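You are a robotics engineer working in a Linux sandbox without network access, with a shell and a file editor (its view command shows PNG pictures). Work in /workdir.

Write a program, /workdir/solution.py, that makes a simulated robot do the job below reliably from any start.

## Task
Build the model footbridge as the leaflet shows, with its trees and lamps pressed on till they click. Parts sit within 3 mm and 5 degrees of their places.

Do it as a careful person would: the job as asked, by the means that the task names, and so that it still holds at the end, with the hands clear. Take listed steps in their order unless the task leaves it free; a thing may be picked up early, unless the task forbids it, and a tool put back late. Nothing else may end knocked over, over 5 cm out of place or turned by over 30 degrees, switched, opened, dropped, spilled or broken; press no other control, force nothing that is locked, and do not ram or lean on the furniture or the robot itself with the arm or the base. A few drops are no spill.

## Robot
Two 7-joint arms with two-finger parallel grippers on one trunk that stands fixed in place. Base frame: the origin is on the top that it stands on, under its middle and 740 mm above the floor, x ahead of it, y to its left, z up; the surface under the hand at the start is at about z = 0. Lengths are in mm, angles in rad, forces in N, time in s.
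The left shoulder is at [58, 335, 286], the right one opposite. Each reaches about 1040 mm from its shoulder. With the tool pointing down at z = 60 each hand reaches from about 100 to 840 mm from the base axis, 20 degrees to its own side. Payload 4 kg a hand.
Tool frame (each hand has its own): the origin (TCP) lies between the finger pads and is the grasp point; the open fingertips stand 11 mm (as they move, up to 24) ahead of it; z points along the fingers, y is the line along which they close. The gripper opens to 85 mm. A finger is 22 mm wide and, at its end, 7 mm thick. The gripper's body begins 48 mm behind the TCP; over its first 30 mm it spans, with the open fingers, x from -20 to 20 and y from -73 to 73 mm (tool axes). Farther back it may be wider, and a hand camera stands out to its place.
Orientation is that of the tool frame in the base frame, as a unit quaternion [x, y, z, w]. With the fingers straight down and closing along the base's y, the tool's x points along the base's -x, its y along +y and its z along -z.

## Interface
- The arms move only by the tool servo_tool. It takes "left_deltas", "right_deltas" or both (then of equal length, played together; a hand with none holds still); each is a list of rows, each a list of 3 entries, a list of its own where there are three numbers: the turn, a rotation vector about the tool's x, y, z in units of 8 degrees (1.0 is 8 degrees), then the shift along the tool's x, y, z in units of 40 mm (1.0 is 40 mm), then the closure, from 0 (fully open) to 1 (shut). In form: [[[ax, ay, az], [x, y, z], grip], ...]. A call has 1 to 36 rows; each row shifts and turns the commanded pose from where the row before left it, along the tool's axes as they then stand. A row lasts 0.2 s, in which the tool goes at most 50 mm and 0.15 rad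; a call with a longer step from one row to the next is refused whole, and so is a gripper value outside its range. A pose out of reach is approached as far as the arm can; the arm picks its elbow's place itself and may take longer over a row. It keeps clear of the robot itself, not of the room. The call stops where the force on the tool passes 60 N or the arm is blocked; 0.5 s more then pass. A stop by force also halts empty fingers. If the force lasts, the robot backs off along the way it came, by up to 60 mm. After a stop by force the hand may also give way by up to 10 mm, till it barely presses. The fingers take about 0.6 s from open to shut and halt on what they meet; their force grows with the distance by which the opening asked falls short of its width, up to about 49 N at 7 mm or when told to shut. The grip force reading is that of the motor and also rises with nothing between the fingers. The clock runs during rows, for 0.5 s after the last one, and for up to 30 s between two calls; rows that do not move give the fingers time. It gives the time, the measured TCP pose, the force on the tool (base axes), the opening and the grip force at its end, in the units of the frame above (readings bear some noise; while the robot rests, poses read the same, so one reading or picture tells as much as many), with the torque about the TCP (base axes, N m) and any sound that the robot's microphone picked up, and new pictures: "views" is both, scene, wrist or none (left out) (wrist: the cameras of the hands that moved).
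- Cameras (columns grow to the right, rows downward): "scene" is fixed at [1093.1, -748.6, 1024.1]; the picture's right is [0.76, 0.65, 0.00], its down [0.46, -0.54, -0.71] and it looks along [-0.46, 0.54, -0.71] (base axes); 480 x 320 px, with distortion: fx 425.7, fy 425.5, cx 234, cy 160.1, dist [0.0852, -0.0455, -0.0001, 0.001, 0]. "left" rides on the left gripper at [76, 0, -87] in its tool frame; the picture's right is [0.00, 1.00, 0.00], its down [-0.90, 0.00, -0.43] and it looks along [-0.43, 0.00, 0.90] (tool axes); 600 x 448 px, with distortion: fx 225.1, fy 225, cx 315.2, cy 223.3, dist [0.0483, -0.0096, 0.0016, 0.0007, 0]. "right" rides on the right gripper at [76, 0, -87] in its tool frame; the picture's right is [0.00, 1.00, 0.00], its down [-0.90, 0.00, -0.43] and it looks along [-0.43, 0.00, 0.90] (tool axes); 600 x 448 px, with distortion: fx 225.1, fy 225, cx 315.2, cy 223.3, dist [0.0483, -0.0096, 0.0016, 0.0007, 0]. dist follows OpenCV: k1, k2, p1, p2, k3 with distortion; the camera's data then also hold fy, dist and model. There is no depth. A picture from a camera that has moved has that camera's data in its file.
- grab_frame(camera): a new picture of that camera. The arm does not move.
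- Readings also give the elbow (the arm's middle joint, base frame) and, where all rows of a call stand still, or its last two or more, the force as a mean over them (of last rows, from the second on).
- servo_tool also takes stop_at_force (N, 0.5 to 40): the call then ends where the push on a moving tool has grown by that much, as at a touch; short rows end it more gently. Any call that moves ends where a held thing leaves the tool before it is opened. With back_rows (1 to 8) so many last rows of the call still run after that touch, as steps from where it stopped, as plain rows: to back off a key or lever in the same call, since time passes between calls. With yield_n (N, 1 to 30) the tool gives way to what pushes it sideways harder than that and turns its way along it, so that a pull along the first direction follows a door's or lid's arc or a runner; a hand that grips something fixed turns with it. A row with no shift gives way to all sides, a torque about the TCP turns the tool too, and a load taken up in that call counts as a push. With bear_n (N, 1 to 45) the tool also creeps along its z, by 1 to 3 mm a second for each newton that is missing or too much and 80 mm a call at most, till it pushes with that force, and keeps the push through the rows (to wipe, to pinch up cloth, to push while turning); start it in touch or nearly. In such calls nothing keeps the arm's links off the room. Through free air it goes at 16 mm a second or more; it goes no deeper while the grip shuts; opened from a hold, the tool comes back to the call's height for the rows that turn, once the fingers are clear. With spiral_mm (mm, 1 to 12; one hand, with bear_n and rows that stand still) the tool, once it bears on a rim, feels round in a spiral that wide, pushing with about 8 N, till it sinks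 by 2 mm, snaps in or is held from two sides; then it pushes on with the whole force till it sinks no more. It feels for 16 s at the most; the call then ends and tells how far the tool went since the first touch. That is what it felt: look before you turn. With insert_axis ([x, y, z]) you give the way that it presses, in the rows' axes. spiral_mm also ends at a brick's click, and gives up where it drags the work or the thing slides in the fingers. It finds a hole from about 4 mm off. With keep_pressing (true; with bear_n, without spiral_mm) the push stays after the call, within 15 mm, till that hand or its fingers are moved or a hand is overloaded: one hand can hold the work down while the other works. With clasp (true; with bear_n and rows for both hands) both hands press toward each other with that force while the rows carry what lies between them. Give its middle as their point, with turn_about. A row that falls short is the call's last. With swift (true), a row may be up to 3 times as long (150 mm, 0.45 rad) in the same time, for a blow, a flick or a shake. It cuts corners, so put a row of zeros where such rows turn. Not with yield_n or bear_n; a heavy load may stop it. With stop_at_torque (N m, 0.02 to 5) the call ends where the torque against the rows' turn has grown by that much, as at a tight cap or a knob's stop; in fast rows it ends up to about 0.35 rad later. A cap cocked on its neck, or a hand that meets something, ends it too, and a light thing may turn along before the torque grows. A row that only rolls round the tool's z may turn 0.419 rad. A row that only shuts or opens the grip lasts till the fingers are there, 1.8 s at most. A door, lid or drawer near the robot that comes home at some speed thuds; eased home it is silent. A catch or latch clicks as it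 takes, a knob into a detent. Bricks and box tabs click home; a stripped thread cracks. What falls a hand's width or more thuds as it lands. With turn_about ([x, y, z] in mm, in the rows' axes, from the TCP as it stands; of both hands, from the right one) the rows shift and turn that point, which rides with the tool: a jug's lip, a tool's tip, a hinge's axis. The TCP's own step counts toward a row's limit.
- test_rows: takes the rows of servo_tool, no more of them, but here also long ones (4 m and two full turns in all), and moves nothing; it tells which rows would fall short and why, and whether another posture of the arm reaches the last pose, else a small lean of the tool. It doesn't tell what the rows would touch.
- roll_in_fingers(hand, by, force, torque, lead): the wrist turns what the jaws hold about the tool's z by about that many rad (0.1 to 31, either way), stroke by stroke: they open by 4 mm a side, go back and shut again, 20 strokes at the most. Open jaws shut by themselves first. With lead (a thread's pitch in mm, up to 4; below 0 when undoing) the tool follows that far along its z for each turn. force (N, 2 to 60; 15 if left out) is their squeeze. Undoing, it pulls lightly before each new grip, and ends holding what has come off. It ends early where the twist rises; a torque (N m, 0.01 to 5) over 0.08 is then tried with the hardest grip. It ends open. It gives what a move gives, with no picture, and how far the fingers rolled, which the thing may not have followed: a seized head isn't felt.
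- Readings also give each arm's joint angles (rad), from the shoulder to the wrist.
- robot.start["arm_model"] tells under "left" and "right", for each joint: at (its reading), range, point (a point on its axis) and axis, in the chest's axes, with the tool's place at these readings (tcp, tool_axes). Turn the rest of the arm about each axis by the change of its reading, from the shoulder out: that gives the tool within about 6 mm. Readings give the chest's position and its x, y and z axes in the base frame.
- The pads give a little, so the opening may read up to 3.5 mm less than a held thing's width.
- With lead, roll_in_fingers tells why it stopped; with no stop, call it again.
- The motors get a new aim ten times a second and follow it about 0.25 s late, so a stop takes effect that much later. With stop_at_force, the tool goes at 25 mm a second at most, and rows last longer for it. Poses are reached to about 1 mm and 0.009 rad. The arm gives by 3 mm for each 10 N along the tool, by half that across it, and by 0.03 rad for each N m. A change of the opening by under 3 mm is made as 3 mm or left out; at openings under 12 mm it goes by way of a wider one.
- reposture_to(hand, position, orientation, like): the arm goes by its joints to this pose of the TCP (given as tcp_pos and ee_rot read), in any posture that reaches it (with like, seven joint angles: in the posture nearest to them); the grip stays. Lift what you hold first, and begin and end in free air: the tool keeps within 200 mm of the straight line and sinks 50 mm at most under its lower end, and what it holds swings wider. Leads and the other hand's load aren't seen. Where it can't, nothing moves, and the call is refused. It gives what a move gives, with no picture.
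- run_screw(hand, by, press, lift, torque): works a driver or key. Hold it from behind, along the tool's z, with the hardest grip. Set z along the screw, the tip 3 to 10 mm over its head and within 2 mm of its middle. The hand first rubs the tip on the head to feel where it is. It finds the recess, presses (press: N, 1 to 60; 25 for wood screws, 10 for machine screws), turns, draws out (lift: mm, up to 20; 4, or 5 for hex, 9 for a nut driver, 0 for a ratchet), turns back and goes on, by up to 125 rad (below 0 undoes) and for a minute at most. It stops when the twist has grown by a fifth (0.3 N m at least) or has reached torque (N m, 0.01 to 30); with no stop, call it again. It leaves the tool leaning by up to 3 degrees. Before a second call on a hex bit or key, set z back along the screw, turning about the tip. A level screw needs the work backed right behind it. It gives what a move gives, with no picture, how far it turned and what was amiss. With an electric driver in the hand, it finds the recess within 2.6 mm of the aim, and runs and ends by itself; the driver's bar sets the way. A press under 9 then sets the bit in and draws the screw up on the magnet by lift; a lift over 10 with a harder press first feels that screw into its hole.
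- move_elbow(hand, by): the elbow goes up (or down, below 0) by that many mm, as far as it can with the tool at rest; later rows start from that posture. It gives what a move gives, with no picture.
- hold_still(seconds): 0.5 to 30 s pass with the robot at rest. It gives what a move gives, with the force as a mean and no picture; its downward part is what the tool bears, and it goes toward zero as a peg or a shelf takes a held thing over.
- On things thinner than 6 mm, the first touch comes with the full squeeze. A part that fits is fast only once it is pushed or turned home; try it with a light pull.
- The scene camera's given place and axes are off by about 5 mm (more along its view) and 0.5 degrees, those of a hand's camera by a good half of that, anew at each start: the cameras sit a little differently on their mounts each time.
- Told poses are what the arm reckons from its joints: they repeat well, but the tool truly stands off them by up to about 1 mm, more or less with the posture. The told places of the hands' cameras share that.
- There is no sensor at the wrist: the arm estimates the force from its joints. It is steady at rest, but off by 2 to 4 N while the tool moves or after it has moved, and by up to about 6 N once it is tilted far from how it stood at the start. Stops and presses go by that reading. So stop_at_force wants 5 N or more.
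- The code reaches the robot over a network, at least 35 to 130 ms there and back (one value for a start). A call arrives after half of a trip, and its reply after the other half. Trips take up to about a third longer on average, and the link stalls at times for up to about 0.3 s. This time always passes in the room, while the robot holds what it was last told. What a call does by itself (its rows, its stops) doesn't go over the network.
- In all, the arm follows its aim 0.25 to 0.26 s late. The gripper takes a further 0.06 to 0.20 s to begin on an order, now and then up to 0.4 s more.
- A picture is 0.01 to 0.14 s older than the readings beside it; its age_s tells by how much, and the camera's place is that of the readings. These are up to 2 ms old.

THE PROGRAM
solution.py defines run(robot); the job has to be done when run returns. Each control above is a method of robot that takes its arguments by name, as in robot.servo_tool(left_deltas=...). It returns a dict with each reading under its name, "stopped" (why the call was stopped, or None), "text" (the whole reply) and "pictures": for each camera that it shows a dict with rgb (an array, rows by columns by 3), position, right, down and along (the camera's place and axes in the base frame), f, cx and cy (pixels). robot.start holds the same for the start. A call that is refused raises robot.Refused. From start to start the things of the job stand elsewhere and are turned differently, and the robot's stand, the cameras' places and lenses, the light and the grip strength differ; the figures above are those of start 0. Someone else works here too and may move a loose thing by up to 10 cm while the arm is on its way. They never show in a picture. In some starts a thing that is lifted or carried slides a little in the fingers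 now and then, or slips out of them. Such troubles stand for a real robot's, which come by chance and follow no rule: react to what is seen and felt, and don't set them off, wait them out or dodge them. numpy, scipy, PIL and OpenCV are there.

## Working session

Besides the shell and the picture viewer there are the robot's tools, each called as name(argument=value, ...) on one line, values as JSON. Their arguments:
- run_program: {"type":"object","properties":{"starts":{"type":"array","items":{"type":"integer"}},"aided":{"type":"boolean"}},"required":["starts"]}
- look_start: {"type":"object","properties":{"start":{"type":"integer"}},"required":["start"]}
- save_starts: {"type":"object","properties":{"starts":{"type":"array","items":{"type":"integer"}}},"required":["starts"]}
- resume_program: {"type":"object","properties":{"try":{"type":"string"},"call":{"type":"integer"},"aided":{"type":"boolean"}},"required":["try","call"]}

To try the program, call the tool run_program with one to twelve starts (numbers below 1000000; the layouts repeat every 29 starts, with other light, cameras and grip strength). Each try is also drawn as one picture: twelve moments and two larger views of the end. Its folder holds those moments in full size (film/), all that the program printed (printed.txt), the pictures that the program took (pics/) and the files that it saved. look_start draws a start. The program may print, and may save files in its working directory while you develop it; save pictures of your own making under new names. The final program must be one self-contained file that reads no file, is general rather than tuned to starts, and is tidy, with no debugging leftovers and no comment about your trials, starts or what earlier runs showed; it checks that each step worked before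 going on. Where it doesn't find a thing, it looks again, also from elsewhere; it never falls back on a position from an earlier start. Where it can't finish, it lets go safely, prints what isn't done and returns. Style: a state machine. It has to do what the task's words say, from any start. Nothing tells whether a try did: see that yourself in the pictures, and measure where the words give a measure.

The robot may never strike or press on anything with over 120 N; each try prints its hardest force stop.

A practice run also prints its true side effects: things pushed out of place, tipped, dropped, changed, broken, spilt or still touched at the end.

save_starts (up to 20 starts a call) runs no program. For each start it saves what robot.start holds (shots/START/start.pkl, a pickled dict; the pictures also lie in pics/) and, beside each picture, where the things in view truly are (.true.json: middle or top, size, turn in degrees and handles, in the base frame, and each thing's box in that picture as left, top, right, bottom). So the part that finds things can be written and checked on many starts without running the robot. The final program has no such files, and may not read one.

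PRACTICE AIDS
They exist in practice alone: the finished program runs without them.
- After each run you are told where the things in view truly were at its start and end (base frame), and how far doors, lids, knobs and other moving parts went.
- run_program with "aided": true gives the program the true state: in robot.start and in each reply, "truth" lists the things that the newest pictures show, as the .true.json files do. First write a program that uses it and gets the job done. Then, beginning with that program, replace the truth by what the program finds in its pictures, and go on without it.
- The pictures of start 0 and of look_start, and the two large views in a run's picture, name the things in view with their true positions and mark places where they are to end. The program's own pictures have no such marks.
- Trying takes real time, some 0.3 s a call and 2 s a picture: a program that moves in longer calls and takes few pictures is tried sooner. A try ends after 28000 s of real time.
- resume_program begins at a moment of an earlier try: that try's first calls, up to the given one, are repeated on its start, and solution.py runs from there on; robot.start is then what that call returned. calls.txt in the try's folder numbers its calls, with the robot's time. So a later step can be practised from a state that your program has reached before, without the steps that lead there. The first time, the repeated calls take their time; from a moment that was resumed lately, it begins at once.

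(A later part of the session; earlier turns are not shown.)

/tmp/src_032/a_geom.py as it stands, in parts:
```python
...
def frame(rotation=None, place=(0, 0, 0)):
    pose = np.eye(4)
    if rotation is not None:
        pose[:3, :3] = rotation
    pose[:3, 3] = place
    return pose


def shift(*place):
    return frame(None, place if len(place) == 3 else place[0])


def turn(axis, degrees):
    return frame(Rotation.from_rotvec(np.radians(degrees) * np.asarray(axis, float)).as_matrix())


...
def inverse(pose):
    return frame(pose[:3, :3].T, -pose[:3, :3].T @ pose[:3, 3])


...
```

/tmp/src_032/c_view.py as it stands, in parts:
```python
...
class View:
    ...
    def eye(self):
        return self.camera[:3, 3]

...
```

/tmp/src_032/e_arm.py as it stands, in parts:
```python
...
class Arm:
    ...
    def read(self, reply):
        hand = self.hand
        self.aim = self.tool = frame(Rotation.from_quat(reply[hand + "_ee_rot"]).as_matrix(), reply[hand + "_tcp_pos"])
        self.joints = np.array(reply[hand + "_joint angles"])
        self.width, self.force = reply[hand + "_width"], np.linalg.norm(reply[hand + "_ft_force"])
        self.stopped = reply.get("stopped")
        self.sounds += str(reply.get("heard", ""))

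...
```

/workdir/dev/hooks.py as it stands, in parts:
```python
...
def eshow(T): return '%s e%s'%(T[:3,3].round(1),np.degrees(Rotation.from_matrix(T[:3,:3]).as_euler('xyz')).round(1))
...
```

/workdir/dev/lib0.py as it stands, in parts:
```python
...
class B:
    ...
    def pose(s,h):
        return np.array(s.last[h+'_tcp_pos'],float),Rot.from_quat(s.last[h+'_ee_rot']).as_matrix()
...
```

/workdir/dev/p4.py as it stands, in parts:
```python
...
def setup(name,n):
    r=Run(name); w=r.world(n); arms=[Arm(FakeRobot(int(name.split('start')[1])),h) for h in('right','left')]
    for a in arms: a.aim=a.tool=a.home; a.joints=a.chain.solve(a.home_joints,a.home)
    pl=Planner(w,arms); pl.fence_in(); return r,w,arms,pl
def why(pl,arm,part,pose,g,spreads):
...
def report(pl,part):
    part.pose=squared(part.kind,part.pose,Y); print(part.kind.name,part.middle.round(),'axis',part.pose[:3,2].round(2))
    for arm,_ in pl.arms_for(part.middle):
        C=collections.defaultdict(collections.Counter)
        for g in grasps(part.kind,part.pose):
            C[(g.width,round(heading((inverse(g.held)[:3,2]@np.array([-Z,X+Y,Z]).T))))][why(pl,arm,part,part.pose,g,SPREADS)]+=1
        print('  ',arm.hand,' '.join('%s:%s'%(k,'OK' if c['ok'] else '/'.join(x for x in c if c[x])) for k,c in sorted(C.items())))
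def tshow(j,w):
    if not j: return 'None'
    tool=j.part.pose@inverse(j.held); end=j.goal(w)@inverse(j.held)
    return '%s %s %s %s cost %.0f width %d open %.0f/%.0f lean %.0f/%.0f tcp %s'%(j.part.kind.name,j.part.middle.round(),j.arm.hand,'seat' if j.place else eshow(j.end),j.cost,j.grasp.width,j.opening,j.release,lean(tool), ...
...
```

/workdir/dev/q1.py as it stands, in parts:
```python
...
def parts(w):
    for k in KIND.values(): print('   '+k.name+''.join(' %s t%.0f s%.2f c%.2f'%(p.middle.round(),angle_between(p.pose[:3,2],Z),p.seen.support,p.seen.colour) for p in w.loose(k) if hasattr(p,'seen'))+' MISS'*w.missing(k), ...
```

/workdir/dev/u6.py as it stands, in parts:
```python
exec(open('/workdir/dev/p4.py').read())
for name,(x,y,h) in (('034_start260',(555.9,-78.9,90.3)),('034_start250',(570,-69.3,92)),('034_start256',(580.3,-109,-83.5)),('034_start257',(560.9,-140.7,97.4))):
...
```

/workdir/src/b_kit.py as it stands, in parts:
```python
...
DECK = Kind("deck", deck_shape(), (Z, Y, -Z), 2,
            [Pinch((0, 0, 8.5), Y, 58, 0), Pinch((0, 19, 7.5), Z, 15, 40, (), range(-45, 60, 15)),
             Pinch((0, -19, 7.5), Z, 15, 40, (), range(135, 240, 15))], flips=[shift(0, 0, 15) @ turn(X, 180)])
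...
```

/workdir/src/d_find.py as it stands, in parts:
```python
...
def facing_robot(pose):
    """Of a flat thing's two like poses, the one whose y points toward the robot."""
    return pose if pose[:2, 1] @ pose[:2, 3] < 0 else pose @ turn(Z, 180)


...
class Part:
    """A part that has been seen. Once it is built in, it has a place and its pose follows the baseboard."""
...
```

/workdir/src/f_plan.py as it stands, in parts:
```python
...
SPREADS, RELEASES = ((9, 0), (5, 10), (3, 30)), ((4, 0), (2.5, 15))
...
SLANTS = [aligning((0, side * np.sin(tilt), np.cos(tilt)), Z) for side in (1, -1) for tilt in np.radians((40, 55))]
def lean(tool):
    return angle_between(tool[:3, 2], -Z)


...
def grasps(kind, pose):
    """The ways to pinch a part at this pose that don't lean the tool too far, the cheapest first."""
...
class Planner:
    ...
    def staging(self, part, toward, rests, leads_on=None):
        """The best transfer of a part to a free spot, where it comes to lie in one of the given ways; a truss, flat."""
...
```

```bash
cd /workdir && ls runs | tail -20; grep -n "plan\|SETBACK\|DRAG\|FORGET\|part deck" runs/036_start251/log.txt | cut -c1-220 | head -50; cat dev/r1.py; cat dev/x_deck.py
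```

```text
032_start260
032_start261
033_start252
033_start260
034_start250
034_start251
034_start256
034_start257
034_start258
034_start260
035_start250
035_start256
035_start257
035_start260
036_start249
036_start251
036_start254
036_start255
036_start258
036_start261
49:  part deck [560.1 -70.2  19.5] [ 0. -0. 90.] 0.65 c0.93
68:  plan pier [523. 298.  36.] left place 0 cost 8 width 30 open 48/38 lean 0/0 cam -119/180 tcp in part [ 0.    0.   36.74]
83:  hold: from planned [-0.01  0.26  0.13] r[ 0.16 -0.06 -0.18] support 0.67
91:  hold: from planned [-0.02  0.22  0.11] r[ 0.13  0.07 -0.19] support 0.63
108:  plan pier [521. 186.  36.] left place 1 cost 23 width 58 open 76/66 lean 0/0 cam -27/-90 tcp in part [ 0.    0.   32.57]
123:  hold: from planned [-0.67  0.2   0.99] r[0.1  0.23 0.3 ] support 0.62
131:  hold: from planned [-0.99  0.23  1.18] r[-0.    0.34  0.07] support 0.70
148:  plan deck [560. -70.  19.] right place 2 cost 18 width 58 open 76/66 lean 0/0 cam -90/-90 tcp in part [ 0.    0.   22.07]
165:  hold: from planned [0.51 0.14 0.56] r[-0.08 -0.02 -0.  ] support 0.55
172:  FORGET deck [436. -72. 128.]
173:  SETBACK the deck slipped out
195:  part deck [512.9 -68.1  19.5] [-180.   -0.   87.] 0.59 c0.94
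201:  FORGET deck [513. -68.  20.]
202:  SETBACK no deck is to be had
223:  part deck [512.8 -67.7  19.5] [180.  -0. -93.] 0.67 c0.98
230:  DRAG ('right', '[482.1 -66.1  53.6] e[-180.  -25.  177.]', array([26.96, -1.42, -0.  ]))
236:  FORGET deck [513. -68.  20.]
237:  SETBACK no deck is to be had
258:  part deck [546.7 -69.6  19.5] [180.    0.   86.8] 0.62 c0.99
261:  plan deck [547. -70.  20.] right place [456.3 -70.1  65. ] e[-140.    -0.3   90. ] cost 34 width 58 open 76/66 lean 0/40 cam 87/90 tcp in part [-0.    0.   -8.07]
276:  hold: from planned [ 0.23  0.1  -0.72] r[ 0.   -0.24 -0.16] support 0.68
284:  hold: from planned [ 0.14  0.1  -1.22] r[-0.18 -0.31 -0.19] support 0.90
295:  FORGET deck [451. -70.  59.]
296:  SETBACK the deck didn't stay
317:  part deck [455.2 -71.5  52.4] [-139.1   -0.1   88.5] 0.58 c0.98
324:  FORGET deck [455. -71.  52.]
325:  SETBACK no deck is to be had
346:  part deck [455.2 -71.4  52.1] [-139.1   -0.    88.5] 0.56 c0.98
353:  DRAG ('right', '[436.9 -70.9 104.6] e[-180.   -25.   178.5]', array([26.99, -0.69, -0.  ]))
359:  FORGET deck [455. -71.  52.]
360:  SETBACK no deck is to be had
381:  part deck [488.5 -75.2  30.3] [-156.7    0.    90. ] 0.67 c0.98
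388:  FORGET deck [489. -75.  30.]
389:  SETBACK no deck is to be had
410:  part deck [488.4 -74.9  30.7] [156.8   0.1 -90. ] 0.65 c0.97
417:  DRAG None
418:  FORGET deck [488. -75.  31.]
419:  SETBACK no deck is to be had
441:  part deck [488.4 -75.   30.5] [156.4   0.1 -90. ] 0.65 c0.98
448:  FORGET deck [488. -75.  31.]
449:  SETBACK no deck is to be had
470:  part deck [488.5 -75.   30.4] [156.8   0.  -90. ] 0.66 c0.97
477:  DRAG None
478:  FORGET deck [488. -75.  30.]
479:  SETBACK no deck is to be had
501:  part deck [488.6 -74.7  30.4] [156.9  -0.2 -90. ] 0.65 c0.97
508:  FORGET deck [489. -75.  30.]
509:  SETBACK no deck is to be had
530:  part deck [488.5 -74.8  30.5] [156.9  -0.1 -90. ] 0.65 c0.97
537:  DRAG None
import sys; A2=sys.argv[1:]; sys.argv=sys.argv[:1]
exec(open('/workdir/dev/meas.py').read())
KIND={k.name:k for k in (PIER,DECK,STAIR,TRUSS,BEAM,TREE,LAMP)}
class Run:
    def __init__(s,d):
        s.d=d if '/' in d else '/workdir/runs/'+d; D=pickle.load(open(s.d+'/snaps.pkl','rb')); s.snaps=D['snaps']; s.end=D['end']; s.start=D['start']
    def mounts(s,ws):
        M={}
        for h,(e,hue) in ws['mounts'].items():
            f=[x for x in s.snaps if x['hand']==h][0]; M[h]=Mount(f['pic'],f['tool']); M[h].error=e.copy(); M[h].board_hue=hue
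        return M
    def view(s,n,M=None):
        e=s.snaps[n]; M=M or s.mounts(s.end); pic=dict(e['pic']); pic['rgb']=cv2.imread(s.d+'/v%03d.png'%n)[:,:,::-1].copy()
        v=View(pic,M[e['hand']],e['tool'],e['width']); v.name='%d %s'%(n,e['state']); v.hand=e['hand']; v.state=e['state']; v.job=e['world']['job']; return v
    def world(s,n=None):
        ws=s.end if n is None or n>=len(s.snaps) else s.snaps[n]['world']; w=World(); w.baseboard,w.board,w.leaflet,w.extent=ws['baseboard'],ws['board'],ws['leaflet'],ws['extent']
        for k,p,pl in ws['parts']:
            w.parts.append(Part(KIND[k],p))
            if pl is not None: w.parts[-1].place=w.places[pl]; w.places[pl].part=w.parts[-1]
        return w
def eshow(T): return '%s e%s'%(T[:3,3].round(2),np.degrees(Rotation.from_matrix(T[:3,:3]).as_euler('xyz')).round(2))
def pshow(T): return '%s r%s'%(T[:3,3].round(2),np.degrees(rotvec(T)).round(2))

# ---- stress test: lets the deck fall beside the piers
World.open_places=lambda self: next(filter(None,([p for p in self.steps[i] if p.part is None] for i in (0,1))),[])
Builder.inspect=lambda self: State.FINISH
old_carry=Builder.carry; LEFT=[1]
def carry_(self):
    j=self.transfer; arm=j.arm; w=self.world
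    if j.place and j.part.kind is DECK and LEFT[0]:
        LEFT[0]-=1; rng=np.random.default_rng(int(abs(self.arms[0].mount.error[0,3])*1e5))
        out=-facing_robot(w.baseboard)[:3,1]; off=rng.uniform(25,52); h=rng.uniform(25,60)
        end=shift(off*out+rng.normal(0,6)*w.baseboard[:3,0])@j.hover(w,h)@turn(Z,rng.normal(0,2))
        if self.travel(arm,end,transfer=j):
            arm.grip(j.grasp.width+14); arm.grip(0); print('dropped deck off %.0f high %.0f'%(off,h)); log('  DROPPED')
            if self.has_slipped_out(): return self.lost('slipped out')
    return old_carry(self)
Builder.carry=carry_
```

```bash
cd /workdir && cat src/b_kit.py
```

```text
# ---------------------------------------------------------------- the hand

def fingertip(width):
    """How far the fingertips stand ahead of the TCP at an opening."""
    return -33 + np.sqrt(57.5 ** 2 - (width / 2 - 5.7) ** 2)


@lru_cache(maxsize=None)
def gripper_shape(width, whole=False):
    """The fingers and the palm in the tool frame; whole adds the wrist, the camera and their housings."""
    shape = Shape()
    half, tip = width / 2, fingertip(width)
    knuckle = 68 - 0.11 * (85 - width), -87 + 0.39 * (85 - width)
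    links = [(11, [(half, tip), (half + 7.5, tip), (half + 7.5, tip - 38), (half, tip - 38)]),
             (8, [(half + 7.7, tip - 5), (half + 13, tip - 20), (half + 15, tip - 48), (half + 2, tip - 48)]),
             (19.5, [(half + 2, tip - 39), (half + 13, tip - 39), (half + 15, tip - 46), (half + 1, tip - 46),
                     (6, -78), (20, -84)]),
             (14, [(half + 8, tip - 42), (half + 31, tip - 46), (half + 33, tip - 54), (half + 8, tip - 54)]),
             (14, [(half + 19, tip - 48), (half + 32, tip - 48), knuckle, (knuckle[0], knuckle[1] - 8), (25, -90)])]
    for (reach, outline), sign in itertools.product(links, (-1, 1)):
        shape.solid([[x, sign * y, z] for x in (-reach, reach) for y, z in outline])
    shape.lathe([(38, -92), (38, -78), (30, -58)])
    if whole:
        shape.lathe([(50, -360), (50, -140), (42, -92)])
        for x0, x1, wide, z0, z1 in ((40, 98, 18, -130, -76), (30, 78, 48, -170, -130), (-54, -30, 20, -126, -84)):
            shape.box(x0, x1, -wide, wide, z0, z1, edges=False)
    return shape.finish()


# ---------------------------------------------------------------- the kit

TABLE_TOP, BOARD_TOP, GROUND, DECK_TOP = 0.0, 12.0, 28.0, 79.0
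SLOT_SIDE, SLOT_DEPTH, TRUSS_PEG = 22.3, 11.0, 70.0
LEAFLET_RIDGE = (-130, -210, 278), (-130, 210, 278)


def table_shape():
    return Shape().box(-1500, 1500, -1500, 1500, -50, 0, edges=False).finish()


def robot_shape():
    """The robot's post and the pedestals of its arms."""
    shape = Shape().lathe([(45, 0), (45, 600)], sides=8)
    for side in (-1, 1):
        shape.lathe([(48, 0), (48, 340)], 60, 330 * side, sides=8)
    return shape.finish()


def with_racks(shape):
    """Adds the two racks of the project board, in which the trusses stand."""
    for x in (-365, -310):
        shape.box(x - 9, x + 9, -42, 82, 0, 9, edges=False)
    return shape


def board_shape():
    shape = Shape(None, 6.0).box(-400, 400, -160, 160, -12, 0, edges=False).rectangle(-400, 400, -160, 160, 0)
    for x in (175, 230, 290, 360):
        shape.lathe([(4, 0), (4, 10)], x, -100, sides=6)
    return with_racks(shape).finish()


def board_look():
    """The board is known by its rim against the table."""
    shape = Shape()
    for side, (paint, reach, z) in itertools.product((-1, 1), (("board", -30, 0), ("table", 30, -12))):
        shape.painted(paint).box(-400, 400, side * 160, side * (160 + reach), z - 0.1, z, edges=False)
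        shape.box(side * 400, side * (400 + 2 * reach), -160, 160, z - 0.1, z, edges=False)
    return shape.finish()


def leaflet_shape():
    """The leaflet on its stand; its origin is the middle of its lower edge, and it faces along x."""
    shape = Shape(None, 6.0).prism([(-195, 0), (0, 0), (-130, 278), (-145, 278)], -220, 220, edges=False)
    return shape.line([LEAFLET_RIDGE[0], (0, -210, 0), (0, 210, 0), LEAFLET_RIDGE[1]]).finish()


def leaflet_look():
    """The leaflet is known by its lower part against the table."""
    shape, low = Shape("grey"), [(0, 0), (-0.1, 0), (-28, 60)]
    shape.prism(low, -210, 210, edges=False).painted("table").box(0, 25, -210, 210, 0, 0.1, edges=False)
    return shape.prism(low, -270, -210, edges=False).prism(low, 210, 270, edges=False).finish()


def baseboard_shape():
    """The baseboard with its pegs and its print; its top is at z = 0."""
    shape = Shape(None, 3.0).box(-200, 200, -70, 70, -14, 0, edges=False).rectangle(-200, 200, -70, 70, 0)
    shape.painted("water").box(-54, 54, -70, 70, -1, 0, edges=False)
    across = np.linspace(-66, 66, 45)
    for end, period, phase in ((-1, 20, 0.64), (1, 20.5, 4.92)):
        for bank in (55.9, 69):
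            shape.line([(end * bank + 7.2 * np.sin(y / period + phase), y, 0) for y in across])
        shape.line([(end * x, y, 0) for x, y in ((200, -20), (120, -20), (120, 20), (200, 20))]).painted("grass")
        for x0, x1, y0, y1 in ((70, 120, -70, 70), (120, 200, -70, -20), (120, 200, 20, 70)):
            shape.box(end * x0, end * x1, y0, y1, -1, 0, edges=False)
        shape.painted(None)
        for x, y, radius, height in ((105, -17, 3, 10), (105, 17, 3, 10), (137, 0, 3, 8), (165, 0, 3, 8),
                                     (160, 53, 4, 10), (170, -53, 3, 10)):
            shape.peg(end * x, y, 0, radius, height)
    return shape.finish()


def pier_shape():
    shape = Shape("grey", 1.5).box(-15, 15, -29, 29, 0, 36).circle(0, 17, 0, 3.6).circle(0, -17, 0, 3.6)
    return shape.painted(None).peg(0, 0, 36, 3, 12.3).finish()


def deck_shape():
    shape = Shape("wood").box(-125, 125, -29, 29, 0, 15)
    for side in (-1, 1):
        shape.circle(105 * side, 0, 15, 3.6).circle(105 * side, 0, 0, 3.6)
        shape.rectangle(-119.6, 119.6, 18.15 * side, 26.6 * side, 15)
    return shape.finish()


def stair_shape():
    shape = Shape("wood", 1.5)
    for i in range(6):
        shape.box(10 * i - 30, 30, -17, 17, 8.5 * i, 8.5 * i + 8.5)
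    return shape.circle(20, 0, 0, 3.5).circle(-8, 0, 0, 3.5).finish()


def truss_shape():
    shape = Shape("red").box(-118, 118, -3, 3, 2, 17).box(-83, 83, -3, 3, 67, 76)
    shape.box(-116.5, 116.5, -1.5, 1.5, 0, 2, edges=False)
    for x in (-78, -39, 0, 39, 78):
        shape.bar((x, 16), (x, 68), 4, 4)
    for end in (-1, 1):
        shape.bar((115.5 * end, 13), (81 * end, 70), 6, 5.4)
        for x in (0, 39):
            shape.bar(((x - 1) * end, 14), ((x + 40) * end, 70), 3, 3)
    shape.painted(None)
    for x in (-TRUSS_PEG, 0, TRUSS_PEG):
        shape.peg(x, 0, 76, 2, 9.3)
    return shape.finish()


def beam_shape():
    shape = Shape("white", 1.0).box(-7, 7, -29, 29, 0, 9)
    for y, z in itertools.product((-SLOT_SIDE, SLOT_SIDE), (0, 9)):
        shape.circle(0, y, z, 2.6)
    return shape.finish()


def tree_shape():
    shape = Shape("clay", 1.0).lathe([(11, 0), (11, 11), (4.1, 16)], rims=(0, 1)).lathe([(4, 16), (4, 27.5)], sides=6)
    crown = [(5, 27.3), (12.3, 33), (14.7, 41), (15.2, 51), (15.1, 62), (13, 72), (9.4, 81), (3, 90)]
    return shape.painted("leaf").lathe(crown).finish()


def lamp_shape():
    shape = Shape("black", 1.0).lathe([(9, 0), (9, 15.8), (3, 22)], rims=(0, 1))
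    shape.lathe([(2.6, 22), (2.6, 64.3)], sides=6).lathe([(8, 78), (2, 84)], rims=(0,))
    return shape.painted("glass").lathe([(5, 64.3), (7.4, 78)]).finish()


class Pinch:
    """Where a part may be pinched: a point, the line of closing, the width there, and a cost.

    From pointing down the part's z (or its y, when closing along z), the tool may be turned about that line by any
    of the angles; only at the seating ones can the part go into its place.
    """

    def __init__(self, point, axis, width, cost, seating=(-15, 0, 15), angles=range(-180, 180, 15)):
        self.point, self.axis, self.width, self.cost = np.array(point, float), axis, width, cost
        self.seating, self.angles = seating, angles

    def along(self, degrees):
        return -turn(self.axis, degrees)[:3, 1 if self.axis[2] else 2]


def low_pinches(z, axis, width, thickness, cost, seating, angles):
    """Pinches that stand up a thin, lying part: a corner of the leaning fingers ends just over the floor."""
    pinches = []
    for degrees in (sign * angle for angle in angles for sign in (-1, 1)):
        along = -turn(axis, degrees)[:3, 2]
        depth = thickness / 2 - 1.45 - 11 * abs(along[2]) - 3 * np.linalg.norm(along[:2])
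        pinches.append(Pinch(z * Z + depth * unit(along * [1, 1, 0]), axis, width, cost, seating, (degrees,)))
    return pinches


class Kind:
    """A sort of thing; rests lists the directions in its own frame that may point up, the proper one first.

    Its flips are the ways of turning it over that leave its outline the same.
    """

    def __init__(self, name, shape, rests=(Z,), symmetry=2, pinches=(), look=None, flips=()):
        self.name, self.shape, self.pinches, self.look = name, shape, pinches, look or shape
        self.flips = [np.eye(4), *flips]
        self.rests = [aligning(np.array(up, float), Z) for up in rests]
        self.is_round = symmetry > 2
        self.twins = [turn(Z, 360 * i / symmetry) for i in range(symmetry)]

    def mismatch(self, a, b):
        """Distance and angle between two poses that show the same as soon as they differ by a symmetry."""
        distance = np.linalg.norm(carry(a, self.shape.middle) - carry(b, self.shape.middle))
        if self.is_round:
            return distance, angle_between(a[:3, 2], b[:3, 2])
        return distance, min(apart(a @ twin, b)[1] for twin in self.twins)

    def lowest(self, pose):
        return carry(pose, self.shape.corners)[:, 2].min()


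TABLE = table_shape()
ROBOT = robot_shape()
COLUMN = Shape().lathe([(60, -400), (60, 15)], sides=8).finish()
FITTINGS = with_racks(Shape().box(-386, -274, -156, -138, 0, 0.1, edges=False)).finish()
BOARD = Kind("project board", board_shape(), look=board_look())
LEAFLET = Kind("leaflet", leaflet_shape(), symmetry=1, look=leaflet_look())
BASEBOARD = Kind("baseboard", baseboard_shape())
PIER = Kind("pier", pier_shape(), (Z, X, Y), 2, [Pinch((0, 0, 24), X, 30, 0), Pinch((0, 0, 24), Y, 58, 12)])
DECK = Kind("deck", deck_shape(), (Z, Y, -Z), 2,
            [Pinch((0, 0, 8.5), Y, 58, 0), Pinch((0, 19, 7.5), Z, 15, 40, (), range(-45, 60, 15)),
             Pinch((0, -19, 7.5), Z, 15, 40, (), range(135, 240, 15))], flips=[shift(0, 0, 15) @ turn(X, 180)])
STAIR = Kind("stair", stair_shape(), (Z, Y, -Y, -X, (0.65, 0, -0.76)), 1,
             [Pinch((x, 0, z), Y, 34, cost) for x, z, cost in ((14, 24, 0), (19, 28, 6), (6, 18, 10))]
             + [Pinch((5 * i, 0, 8.5 * i + 14.3), X, 60 - 10 * i, 50 + abs(i - 2), ()) for i in range(5)])
TRUSS = Kind("truss", truss_shape(), (Z, Y), 2,
             [Pinch((0, 0, 66), Y, 6, 0), *low_pinches(52, X, 4, 6, 40, (-45, -30, 30, 45), (30, 45, 90, 135))])
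BEAM = Kind("cross beam", beam_shape(), (Z, X), 2, [Pinch((0, 0, 5), Y, 58, 0), Pinch((0, 0, 5), X, 14, 6)]
            + [Pinch((x, 0, z), Y, 58, cost, range(-45, 60, 15))
               for x, z, cost in ((6, 5, 15), (-6, 5, 15), (0, 8, 25))])
TREE = Kind("tree", tree_shape(), (Z, X, (1, 0, 0.09)), 24,
            [Pinch((0, 0, 55), Y, 30, 0), Pinch((0, 0, 7), Y, 22, 70, ())])
LAMP = Kind("lamp", lamp_shape(), (Z, X), 24, [Pinch((0, 0, 76), Y, 16, 0), Pinch((0, 0, 14), Y, 18, 50, ()),
            *low_pinches(72, Y, 16, 18, 30, (), (45, 60)), *low_pinches(12.5, Y, 18, 18, 20, (), (45, 60))])


class Place:
    """Where a part belongs, in the baseboard's frame, and how deep it sinks onto its pegs or into its slot.

    holds lists two points at which other parts carry it, each with the place of that part; play is how far it may
    stand off them, along the bridge and across it.
    """

    def __init__(self, kind, pose, depth, holds=(), play=(0.2, 0.2)):
        self.kind, self.pose, self.depth, self.holds, self.play = kind, pose, depth, holds, np.array([*play, 0])
        self.part = None
        self.needs_click, self.has_clicked = kind in (TREE, LAMP), False

    @property
    def is_done(self):
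        return self.part is not None and self.has_clicked == self.needs_click


def leaflet_steps():
    """The places of each step of the leaflet, in its order."""
    ends = (1, -1)
    piers = [Place(PIER, shift(105 * end, 0, 0), 10) for end in ends]
    deck = Place(DECK, shift(0, 0, 36), 12, [(pier, carry(pier.pose, (0, 0, 46))) for pier in piers], (0.4, 0.4))
    stairs = [Place(STAIR, shift(157 * end, 0, 0) @ turn(Z, 90 + 90 * end), 8) for end in ends]
    trusses = [Place(TRUSS, shift(0, SLOT_SIDE * side, 51 - SLOT_DEPTH), SLOT_DEPTH,
                     [(deck, (100 * end, SLOT_SIDE * side, 51)) for end in ends], (0.8, 0.2)) for side in ends]
    beams = [Place(BEAM, shift(x, 0, 127 - SLOT_DEPTH), 10,
                   [(truss, carry(truss.pose, (x, 0, 83))) for truss in trusses]) for x in (0, TRUSS_PEG, -TRUSS_PEG)]
    trees = [Place(TREE, shift(160 * end, 53, 0), 10) for end in ends]
    lamps = [Place(LAMP, shift(170 * end, -53, 0), 10) for end in ends]
    return [piers, [deck], stairs, trusses, beams, trees, lamps]
```

```bash
cd /workdir && sed -n 317,324p runs/036_start251/log.txt | cut -c1-200; cat > dev/u7.py <<'EOF'
exec(open('/workdir/dev/p4.py').read())
r,w,arms,pl=setup('036_start251',999); w.parts=[p for p in w.parts if p.kind is not DECK]
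T=shift(455.2,-71.5,52.4)@frame(Rotation.from_euler('xyz',[-139.1,-0.1,88.5],degrees=True).as_matrix())
d=Part(DECK,T); w.parts.append(d)
print('baseboard',eshow(w.baseboard),'leaflet',eshow(w.leaflet)); print('deck in bench',eshow(inverse(facing_robot(w.baseboard))@T))
report(pl,d)
t0=time.time(); j=pl.staging(d,w.baseboard[:3,3],SLANTS); print(tshow(j,w),time.time()-t0)
for g in grasps(DECK,d.pose):
    if g.width==15:
        tool=d.pose@inverse(g.held); print(round(lean(tool)),tool[:3,2].round(2),tool[:3,0].round(2),[why(pl,a,d,d.pose,g,SPREADS) for a in arms])
EOF
python3 dev/u7.py
```

```text
  part deck [455.2 -71.5  52.4] [-139.1   -0.1   88.5] 0.58 c0.98
  cpu 27 s
CHOOSE
  t470.2 r tcp[ 407.3 -514.6  330.2] w85.1 g0 F[ 2. -0.  3.]  
  t472.9 r tcp[ 406.6 -514.9  329.9] w85.1 g0 F[ 0. -1.  1.]  
  cpu 28 s
FREE
  FORGET deck [455. -71.  52.]
baseboard [404.65 -69.91  28.39] e[-0.   -0.3  89.97] leaflet [277.75  12.73   0.  ] e[ 0.   -0.   -4.26]
deck in bench [ -1.44 -50.55  24.01] e[-139.11    0.2    -1.47]
deck [450. -71.  47.] axis [-0.65  0.02 -0.76]
   right (15, 90):ik/leaflet/robot/pier (58, -165):floor (58, -150):ik (58, -135):ik (58, 135):floor (58, 150):floor (58, 165):floor (58, 180):floor
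   left (15, 90):ik/leaflet/robot/pier/spread (58, -165):floor (58, -150):floor (58, -135):floor (58, 135):ik (58, 150):ik (58, 165):ik (58, 180):ik
None 0.5098421573638916
49 [ 0.76 -0.02 -0.65] [-0.03 -1.   -0.  ] ['ik', 'ik']
49 [ 0.76 -0.02 -0.65] [0.03 1.   0.  ] ['ik', 'ik']
51 [ 0.72 -0.28 -0.63] [-0.22 -0.96  0.17] ['ik', 'ik']
51 [ 0.72 -0.28 -0.63] [ 0.22  0.96 -0.17] ['ik', 'ik']
51 [ 0.74  0.24 -0.63] [ 0.17 -0.97 -0.17] ['ik', 'leaflet/robot']
51 [ 0.74  0.24 -0.63] [-0.17  0.97  0.17] ['ik', 'ik']
55 [ 0.64 -0.52 -0.57] [-0.4  -0.86  0.33] ['leaflet/robot', 'leaflet/robot']
55 [ 0.64 -0.52 -0.57] [ 0.4   0.86 -0.33] ['pier', 'pier']
56 [ 0.67  0.48 -0.57] [ 0.36 -0.88 -0.33] ['ik', 'pier']
56 [ 0.67  0.48 -0.57] [-0.36  0.88  0.33] ['ik', 'spread']
49 [ 0.76 -0.02 -0.65] [-0.03 -1.   -0.  ] ['ik', 'ik']
49 [ 0.76 -0.02 -0.65] [0.03 1.   0.  ] ['ik', 'ik']
51 [ 0.72 -0.28 -0.63] [-0.22 -0.96  0.17] ['ik', 'ik']
51 [ 0.72 -0.28 -0.63] [ 0.22  0.96 -0.17] ['ik', 'ik']
51 [ 0.74  0.24 -0.63] [ 0.17 -0.97 -0.17] ['ik', 'ik']
51 [ 0.74  0.24 -0.63] [-0.17  0.97  0.17] ['ik', 'ik']
55 [ 0.64 -0.52 -0.57] [-0.4  -0.86  0.33] ['leaflet/robot', 'leaflet/robot']
55 [ 0.64 -0.52 -0.57] [ 0.4   0.86 -0.33] ['leaflet/robot', 'leaflet/robot']
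56 [ 0.67  0.48 -0.57] [ 0.36 -0.88 -0.33] ['ik', 'spread']
56 [ 0.67  0.48 -0.57] [-0.36  0.88  0.33] ['ik', 'spread']
49 [ 0.76 -0.02 -0.65] [-0.03 -1.   -0.  ] ['ik', 'ik']
49 [ 0.76 -0.02 -0.65] [0.03 1.   0.  ] ['ik', 'ik']
51 [ 0.72 -0.28 -0.63] [-0.22 -0.96  0.17] ['ik', 'ik']
51 [ 0.72 -0.28 -0.63] [ 0.22  0.96 -0.17] ['ik', 'ik']
51 [ 0.74  0.24 -0.63] [ 0.17 -0.97 -0.17] ['ik', 'ik']
51 [ 0.74  0.24 -0.63] [-0.17  0.97  0.17] ['ik', 'ik']
55 [ 0.64 -0.52 -0.57] [-0.4  -0.86  0.33] ['leaflet/robot', 'leaflet/robot']
55 [ 0.64 -0.52 -0.57] [ 0.4   0.86 -0.33] ['leaflet/robot', 'leaflet/robot']
56 [ 0.67  0.48 -0.57] [ 0.36 -0.88 -0.33] ['ik', 'spread']
56 [ 0.67  0.48 -0.57] [-0.36  0.88  0.33] ['ik', 'spread']
```

```bash
cd /workdir && grep -n "def with_parts" -A10 src/d_find.py && cat > dev/u8.py <<'EOF'
exec(open('/workdir/dev/p4.py').read())
for name in ('036_start251','036_start249','036_start254','036_start255','036_start258','036_start261','035_start250','035_start256','035_start257','035_start260'):
    r,w,arms,pl=setup(name,999); w.parts=[p for p in w.parts if p.kind is not DECK]
    d=Part(DECK,np.eye(4)); w.parts.append(d); out=[]
    for side in (0,180):
        d.pose=facing_robot(w.baseboard)@turn(Z,side)@shift(0,-29,36)@turn(X,42)@shift(0,-25,0)@DECK.flips[1]
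        t0=time.time(); j=pl.staging(d,w.baseboard[:3,3],SLANTS); out.append((bool(j),round(time.time()-t0)))
    print(name,w.baseboard[:3,3].round(),out,flush=True)
EOF
python3 dev/u8.py
```

```text
331:    def with_parts(self, changes):
332-        """The world as it would be with some parts replaced by others."""
333-        world = copy.copy(self)
334-        world.parts = [changes.get(part, part) for part in self.parts]
335-        return world
336-
337-    def foreseen(self, kind):
338-        """The world as it may be when the turn comes to the last part of a kind."""
339-        earlier = list(itertools.takewhile(lambda place: place.kind is not kind, self.places))
340-        alike = [place for place in self.places if place.kind is kind and kind is not DECK]
341-        world = copy.copy(self)
036_start251 [405. -70.  28.] [(True, 1), (True, 1)]
036_start249 [ 458. -164.   28.] [(True, 1), (True, 1)]
036_start254 [455. -70.  28.] [(True, 1), (True, 1)]
036_start255 [455. -70.  28.] [(True, 1), (True, 1)]
036_start258 [456. -65.  28.] [(True, 1), (True, 1)]
036_start261 [454. -70.  28.] [(False, 2), (True, 1)]
035_start250 [455. -70.  28.] [(True, 1), (True, 0)]
035_start256 [ 475. -125.   28.] [(True, 1), (False, 8)]
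035_start257 [ 448. -153.   28.] [(False, 1), (True, 0)]
035_start260 [450. -67.  28.] [(False, 2), (True, 0)]
```

```bash
cd /workdir && for r in 036_start251 036_start249 036_start254 036_start255 036_start258 036_start261 035_start250 035_start256 035_start257 035_start260; do echo == $r; grep "plan.* deck\|part deck\|refit deck\|DRAG" runs/$r/log.txt | cut -c1-130 | sed -n 3,12p; done
```

```text
== 036_start251
  part deck [512.9 -68.1  19.5] [-180.   -0.   87.] 0.59 c0.94
  part deck [512.8 -67.7  19.5] [180.  -0. -93.] 0.67 c0.98
  DRAG ('right', '[482.1 -66.1  53.6] e[-180.  -25.  177.]', array([26.96, -1.42, -0.  ]))
  part deck [546.7 -69.6  19.5] [180.    0.   86.8] 0.62 c0.99
  plan deck [547. -70.  20.] right place [456.3 -70.1  65. ] e[-140.    -0.3   90. ] cost 34 width 58 open 76/66 lean 0/40 cam 87/
  refit deck [  0.  -51.7  36.6] e[-140.    0.    0.] support 0.09
  part deck [455.2 -71.5  52.4] [-139.1   -0.1   88.5] 0.58 c0.98
  part deck [455.2 -71.4  52.1] [-139.1   -0.    88.5] 0.56 c0.98
  DRAG ('right', '[436.9 -70.9 104.6] e[-180.   -25.   178.5]', array([26.99, -0.69, -0.  ]))
  part deck [488.5 -75.2  30.3] [-156.7    0.    90. ] 0.67 c0.98
== 036_start249
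  plan deck [ 614. -165.   20.] right place 2 cost 18 width 58 open 76/66 lean 0/0 cam -90/-90 tcp in part [ 0.    0.   22.07]
  part deck [ 558.7 -157.6   19.5] [180.  -0. -90.] 0.64 c0.89
  part deck [ 558.5 -157.7   19.5] [180.  -0. -90.] 0.68 c0.90
  DRAG ('right', '[ 527.8 -157.6   53.6] e[180.  25.  -0.]', array([27.  , -0.01, -0.  ]))
  part deck [ 558.7 -157.6   19.5] [180.   0. -90.] 0.67 c0.90
  part deck [ 558.7 -157.8   19.5] [180.  -0. -90.] 0.63 c0.90
  DRAG ('right', '[ 528.  -157.8   53.6] e[180.  25.   0.]', array([27.,  0., -0.]))
  part deck [ 558.8 -157.5   19.5] [180.   -0.  -90.1] 0.66 c0.90
  part deck [ 558.7 -157.6   19.5] [180.  -0. -90.] 0.67 c0.91
  DRAG ('right', '[ 527.9 -157.6   53.6] e[180.  25.  -0.]', array([27., -0., -0.]))
== 036_start254
  part deck [560.5 -74.3  19.5] [180.   0. -92.] 0.72 c0.94
  part deck [560.2 -74.1  19.5] [-180.     0.    88.1] 0.74 c0.98
  DRAG ('right', '[529.5 -73.1  53.6] e[180.  -25.  178.1]', array([26.99, -0.89, -0.  ]))
  part deck [560.2 -74.3  19.5] [-180.    -0.    88.1] 0.75 c0.98
  part deck [560.3 -74.2  19.5] [180.   -0.  -91.9] 0.74 c0.98
  DRAG ('right', '[529.5 -73.2  53.6] e[-180.   -25.   178.1]', array([26.99, -0.9 , -0.  ]))
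  part deck [588.2 -74.5  19.5] [-180.    -0.    88.5] 0.71 c0.99
  plan deck [588. -75.  20.] right place [505.7 -71.1  68.4] e[-150.2    0.2   90. ] cost 55 width 58 open 76/66 lean 0/30 cam 89/
  refit deck [ -0.5 -53.6  40.9] e[-149.9   -0.3   -0.6] support 0.47
  part deck [502.7 -71.2  53.9] [133.5  -0.  -90.6] 0.61 c0.98
== 036_start255
  plan deck [611. -70.  20.] right place 2 cost 18 width 58 open 76/66 lean 0/0 cam 90/90 tcp in part [ 0.    0.   22.07]
  part deck [536.6 -67.   31. ] [-25.5  -0.1 -89.9] 0.73 c0.94
  plan deck [537. -67.  31.] right place 2 cost 41 width 58 open 76/66 lean 25/0 cam 90/90 tcp in part [ 0.    0.   25.07]
  refit deck [ 0.  -0.6 36.3] e[  -1.4    0.1 -179.9] support 0.76
== 036_start258
  part deck [557.5 -59.1  28. ] [167.1   1.4 -84. ] 0.76 c0.98
  plan deck [558. -59.  28.] right place [508.9 -63.6  67.9] e[149.9  -0.1 -89.1] cost 56 width 58 open 76/66 lean 13/30 cam -84/-
  refit deck [ -1.9 -54.4  40.3] e[ 150.2   -0.6 -178.3] support 0.47
  part deck [507.  -63.   51.9] [138.9  -0.1 -87.7] 0.63 c0.98
  plan deck [507. -63.  52.] left place [480.5 -63.3  51.3] e[  55.    -0.  -179.1] cost 126 width 15 open 33/23 lean 55/45 cam 10
  refit deck [  0.8 -22.9  23.7] e[54.9  0.1 90. ] support 0.16
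  part deck [474.7 -72.9  35.5] [ 0.   0.  -3.4] 0.73 c0.93
  plan deck [475. -73.  35.] right place 2 cost 17 width 58 open 76/66 lean 0/0 cam 177/91 tcp in part [ 0.    0.   22.07]
  refit deck [-0.2  0.2 36.1] e[  -1.1   -0.  -179.9] support 0.73
== 036_start261
  part deck [599.  -56.3  19.5] [ 0.  -0.  93.4] 0.76 c0.91
  plan deck [599. -56.  20.] right place 2 cost 18 width 58 open 76/66 lean 0/0 cam -87/-90 tcp in part [ 0.    0.   22.07]
  refit deck [-0.5 -0.5 36.1] e[ 0.9 -0.1 -0.3] support 0.75
== 035_start250
  plan deck [610. -70.  19.] right place 2 cost 18 width 58 open 76/66 lean 0/0 cam 90/90 tcp in part [ 0.    0.   22.07]
  part deck [557.  -76.1  28.3] [-168.6    1.6   83.2] 0.69 c0.98
  plan deck [557. -76.  28.] right place [505.8 -69.9  68.9] e[-150.    -0.1   90. ] cost 56 width 58 open 76/66 lean 12/30 cam 83
  refit deck [  0.  -51.2  40.5] e[-150.    0.    0.] support 0.07
  part deck [505.8 -70.2  52.9] [135.9   0.  -90.1] 0.58 c0.98
  plan deck [506. -70.  53.] right place [572.  -62.9  35.8] e[55.  0. 90.] cost 116 width 15 open 33/23 lean 53/45 cam -103/100 t
  refit deck [   7.  -117.4    7.3] e[55.   0.1  0. ] support 0.26
  part deck [556.  -64.4  19.5] [ -0.    0.  -89.6] 0.63 c0.95
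  part deck [555.9 -64.6  19.5] [ 0.  -0.  90.4] 0.57 c0.94
  DRAG ('right', '[573.9 -64.5  53.2] e[180.   15.    0.4]', array([27. ,  0.2, -0. ]))
== 035_start256
  part deck [ 572.8 -114.2   27.7] [163.1   0.1 -83.8] 0.67 c0.97
  plan deck [ 573. -114.   28.] right place [ 527.3 -119.    68.2] e[150.   -0.  -83.8] cost 57 width 58 open 76/66 lean 17/30 cam
  refit deck [ -0.8 -53.   40.4] e[ 150.1   -0.2 -179.7] support 0.4
  part deck [ 524.4 -119.8   54.2] [133.3  -0.1 -83.5] 0.58 c0.98
  plan deck [ 524. -120.   54.] right place [ 601.7 -128.5   35.8] e[55.   0.  96.2] cost 102 width 15 open 33/23 lean 43/35 cam 9
  refit deck [ -17.5 -123.6    7.9] e[54.5 -0.   0. ] support 0.36
  plan deck [ 607. -128.   40.] right place [ 601.7 -128.5   35.8] e[55.   0.  96.2] cost 90 width 15 open 33/23 lean 35/35 cam 96
  part deck [ 584.9 -132.    19.5] [ -0.    0.  -83.7] 0.59 c0.92
  DRAG ('right', '[ 563.  -134.5   53.6] e[180.   25.    6.3]', array([26.84,  2.97, -0.  ]))
  part deck [ 606.6 -129.1   19.5] [-0.   0.  96.2] 0.60 c0.97
== 035_start257
  part deck [ 578.2 -143.3   24.5] [-179.4   -2.1  -71.6] 0.70 c0.96
  part deck [ 578.2 -143.3   24.5] [-179.4   -2.1  -71.6] 0.70 c0.96
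  plan deck [ 578. -143.   24.] right place [ 498.6 -149.8   64.4] e[139.8  -0.  -86.4] cost 17 width 58 open 76/66 lean 2/40 cam 
  refit deck [ 0.  51.7 36.6] e[140.   0.   0.] support 0.11
  part deck [ 500.5 -149.9   52.6] [-138.9   -0.    93.5] 0.61 c0.98
  plan!BOLD deck [ 501. -150.   53.] left place [572.1 -93.4  35.8] e[-55.    0.  -86.4] cost 154 width 15 open 33/23 lean 55/45 c
  refit deck [-51.7 128.6   8.2] e[-54.8   0.    0. ] support 0.25
  part deck [555.5 -92.2  19.5] [  0.    0.  -87.4] 0.63 c0.92
  part deck [555.6 -92.2  19.5] [ 0.  -0.  92.6] 0.66 c0.93
  DRAG ('right', '[533.6 -93.2  53.6] e[180.   25.    2.6]', array([26.97,  1.25, -0.  ]))
== 035_start260
  part deck [561.6 -68.8  19.5] [ -0.   -0.  -90.1] 0.66 c0.91
  part deck [561.2 -68.7  19.5] [ -0.   0. -90.] 0.67 c0.96
  DRAG ('right', '[539.2 -68.7  53.6] e[180. -25. 180.]', array([27.  , -0.02, -0.  ]))
  part deck [582.7 -68.1  19.5] [ 0.  -0.  90.3] 0.65 c0.95
  plan deck [583. -68.  20.] right place 2 cost 18 width 58 open 76/66 lean 0/0 cam -90/-91 tcp in part [ 0.    0.   22.07]
  refit deck [-0.  -0.  36.2] e[ 0.9 -0.1 -0.1] support 0.69
```

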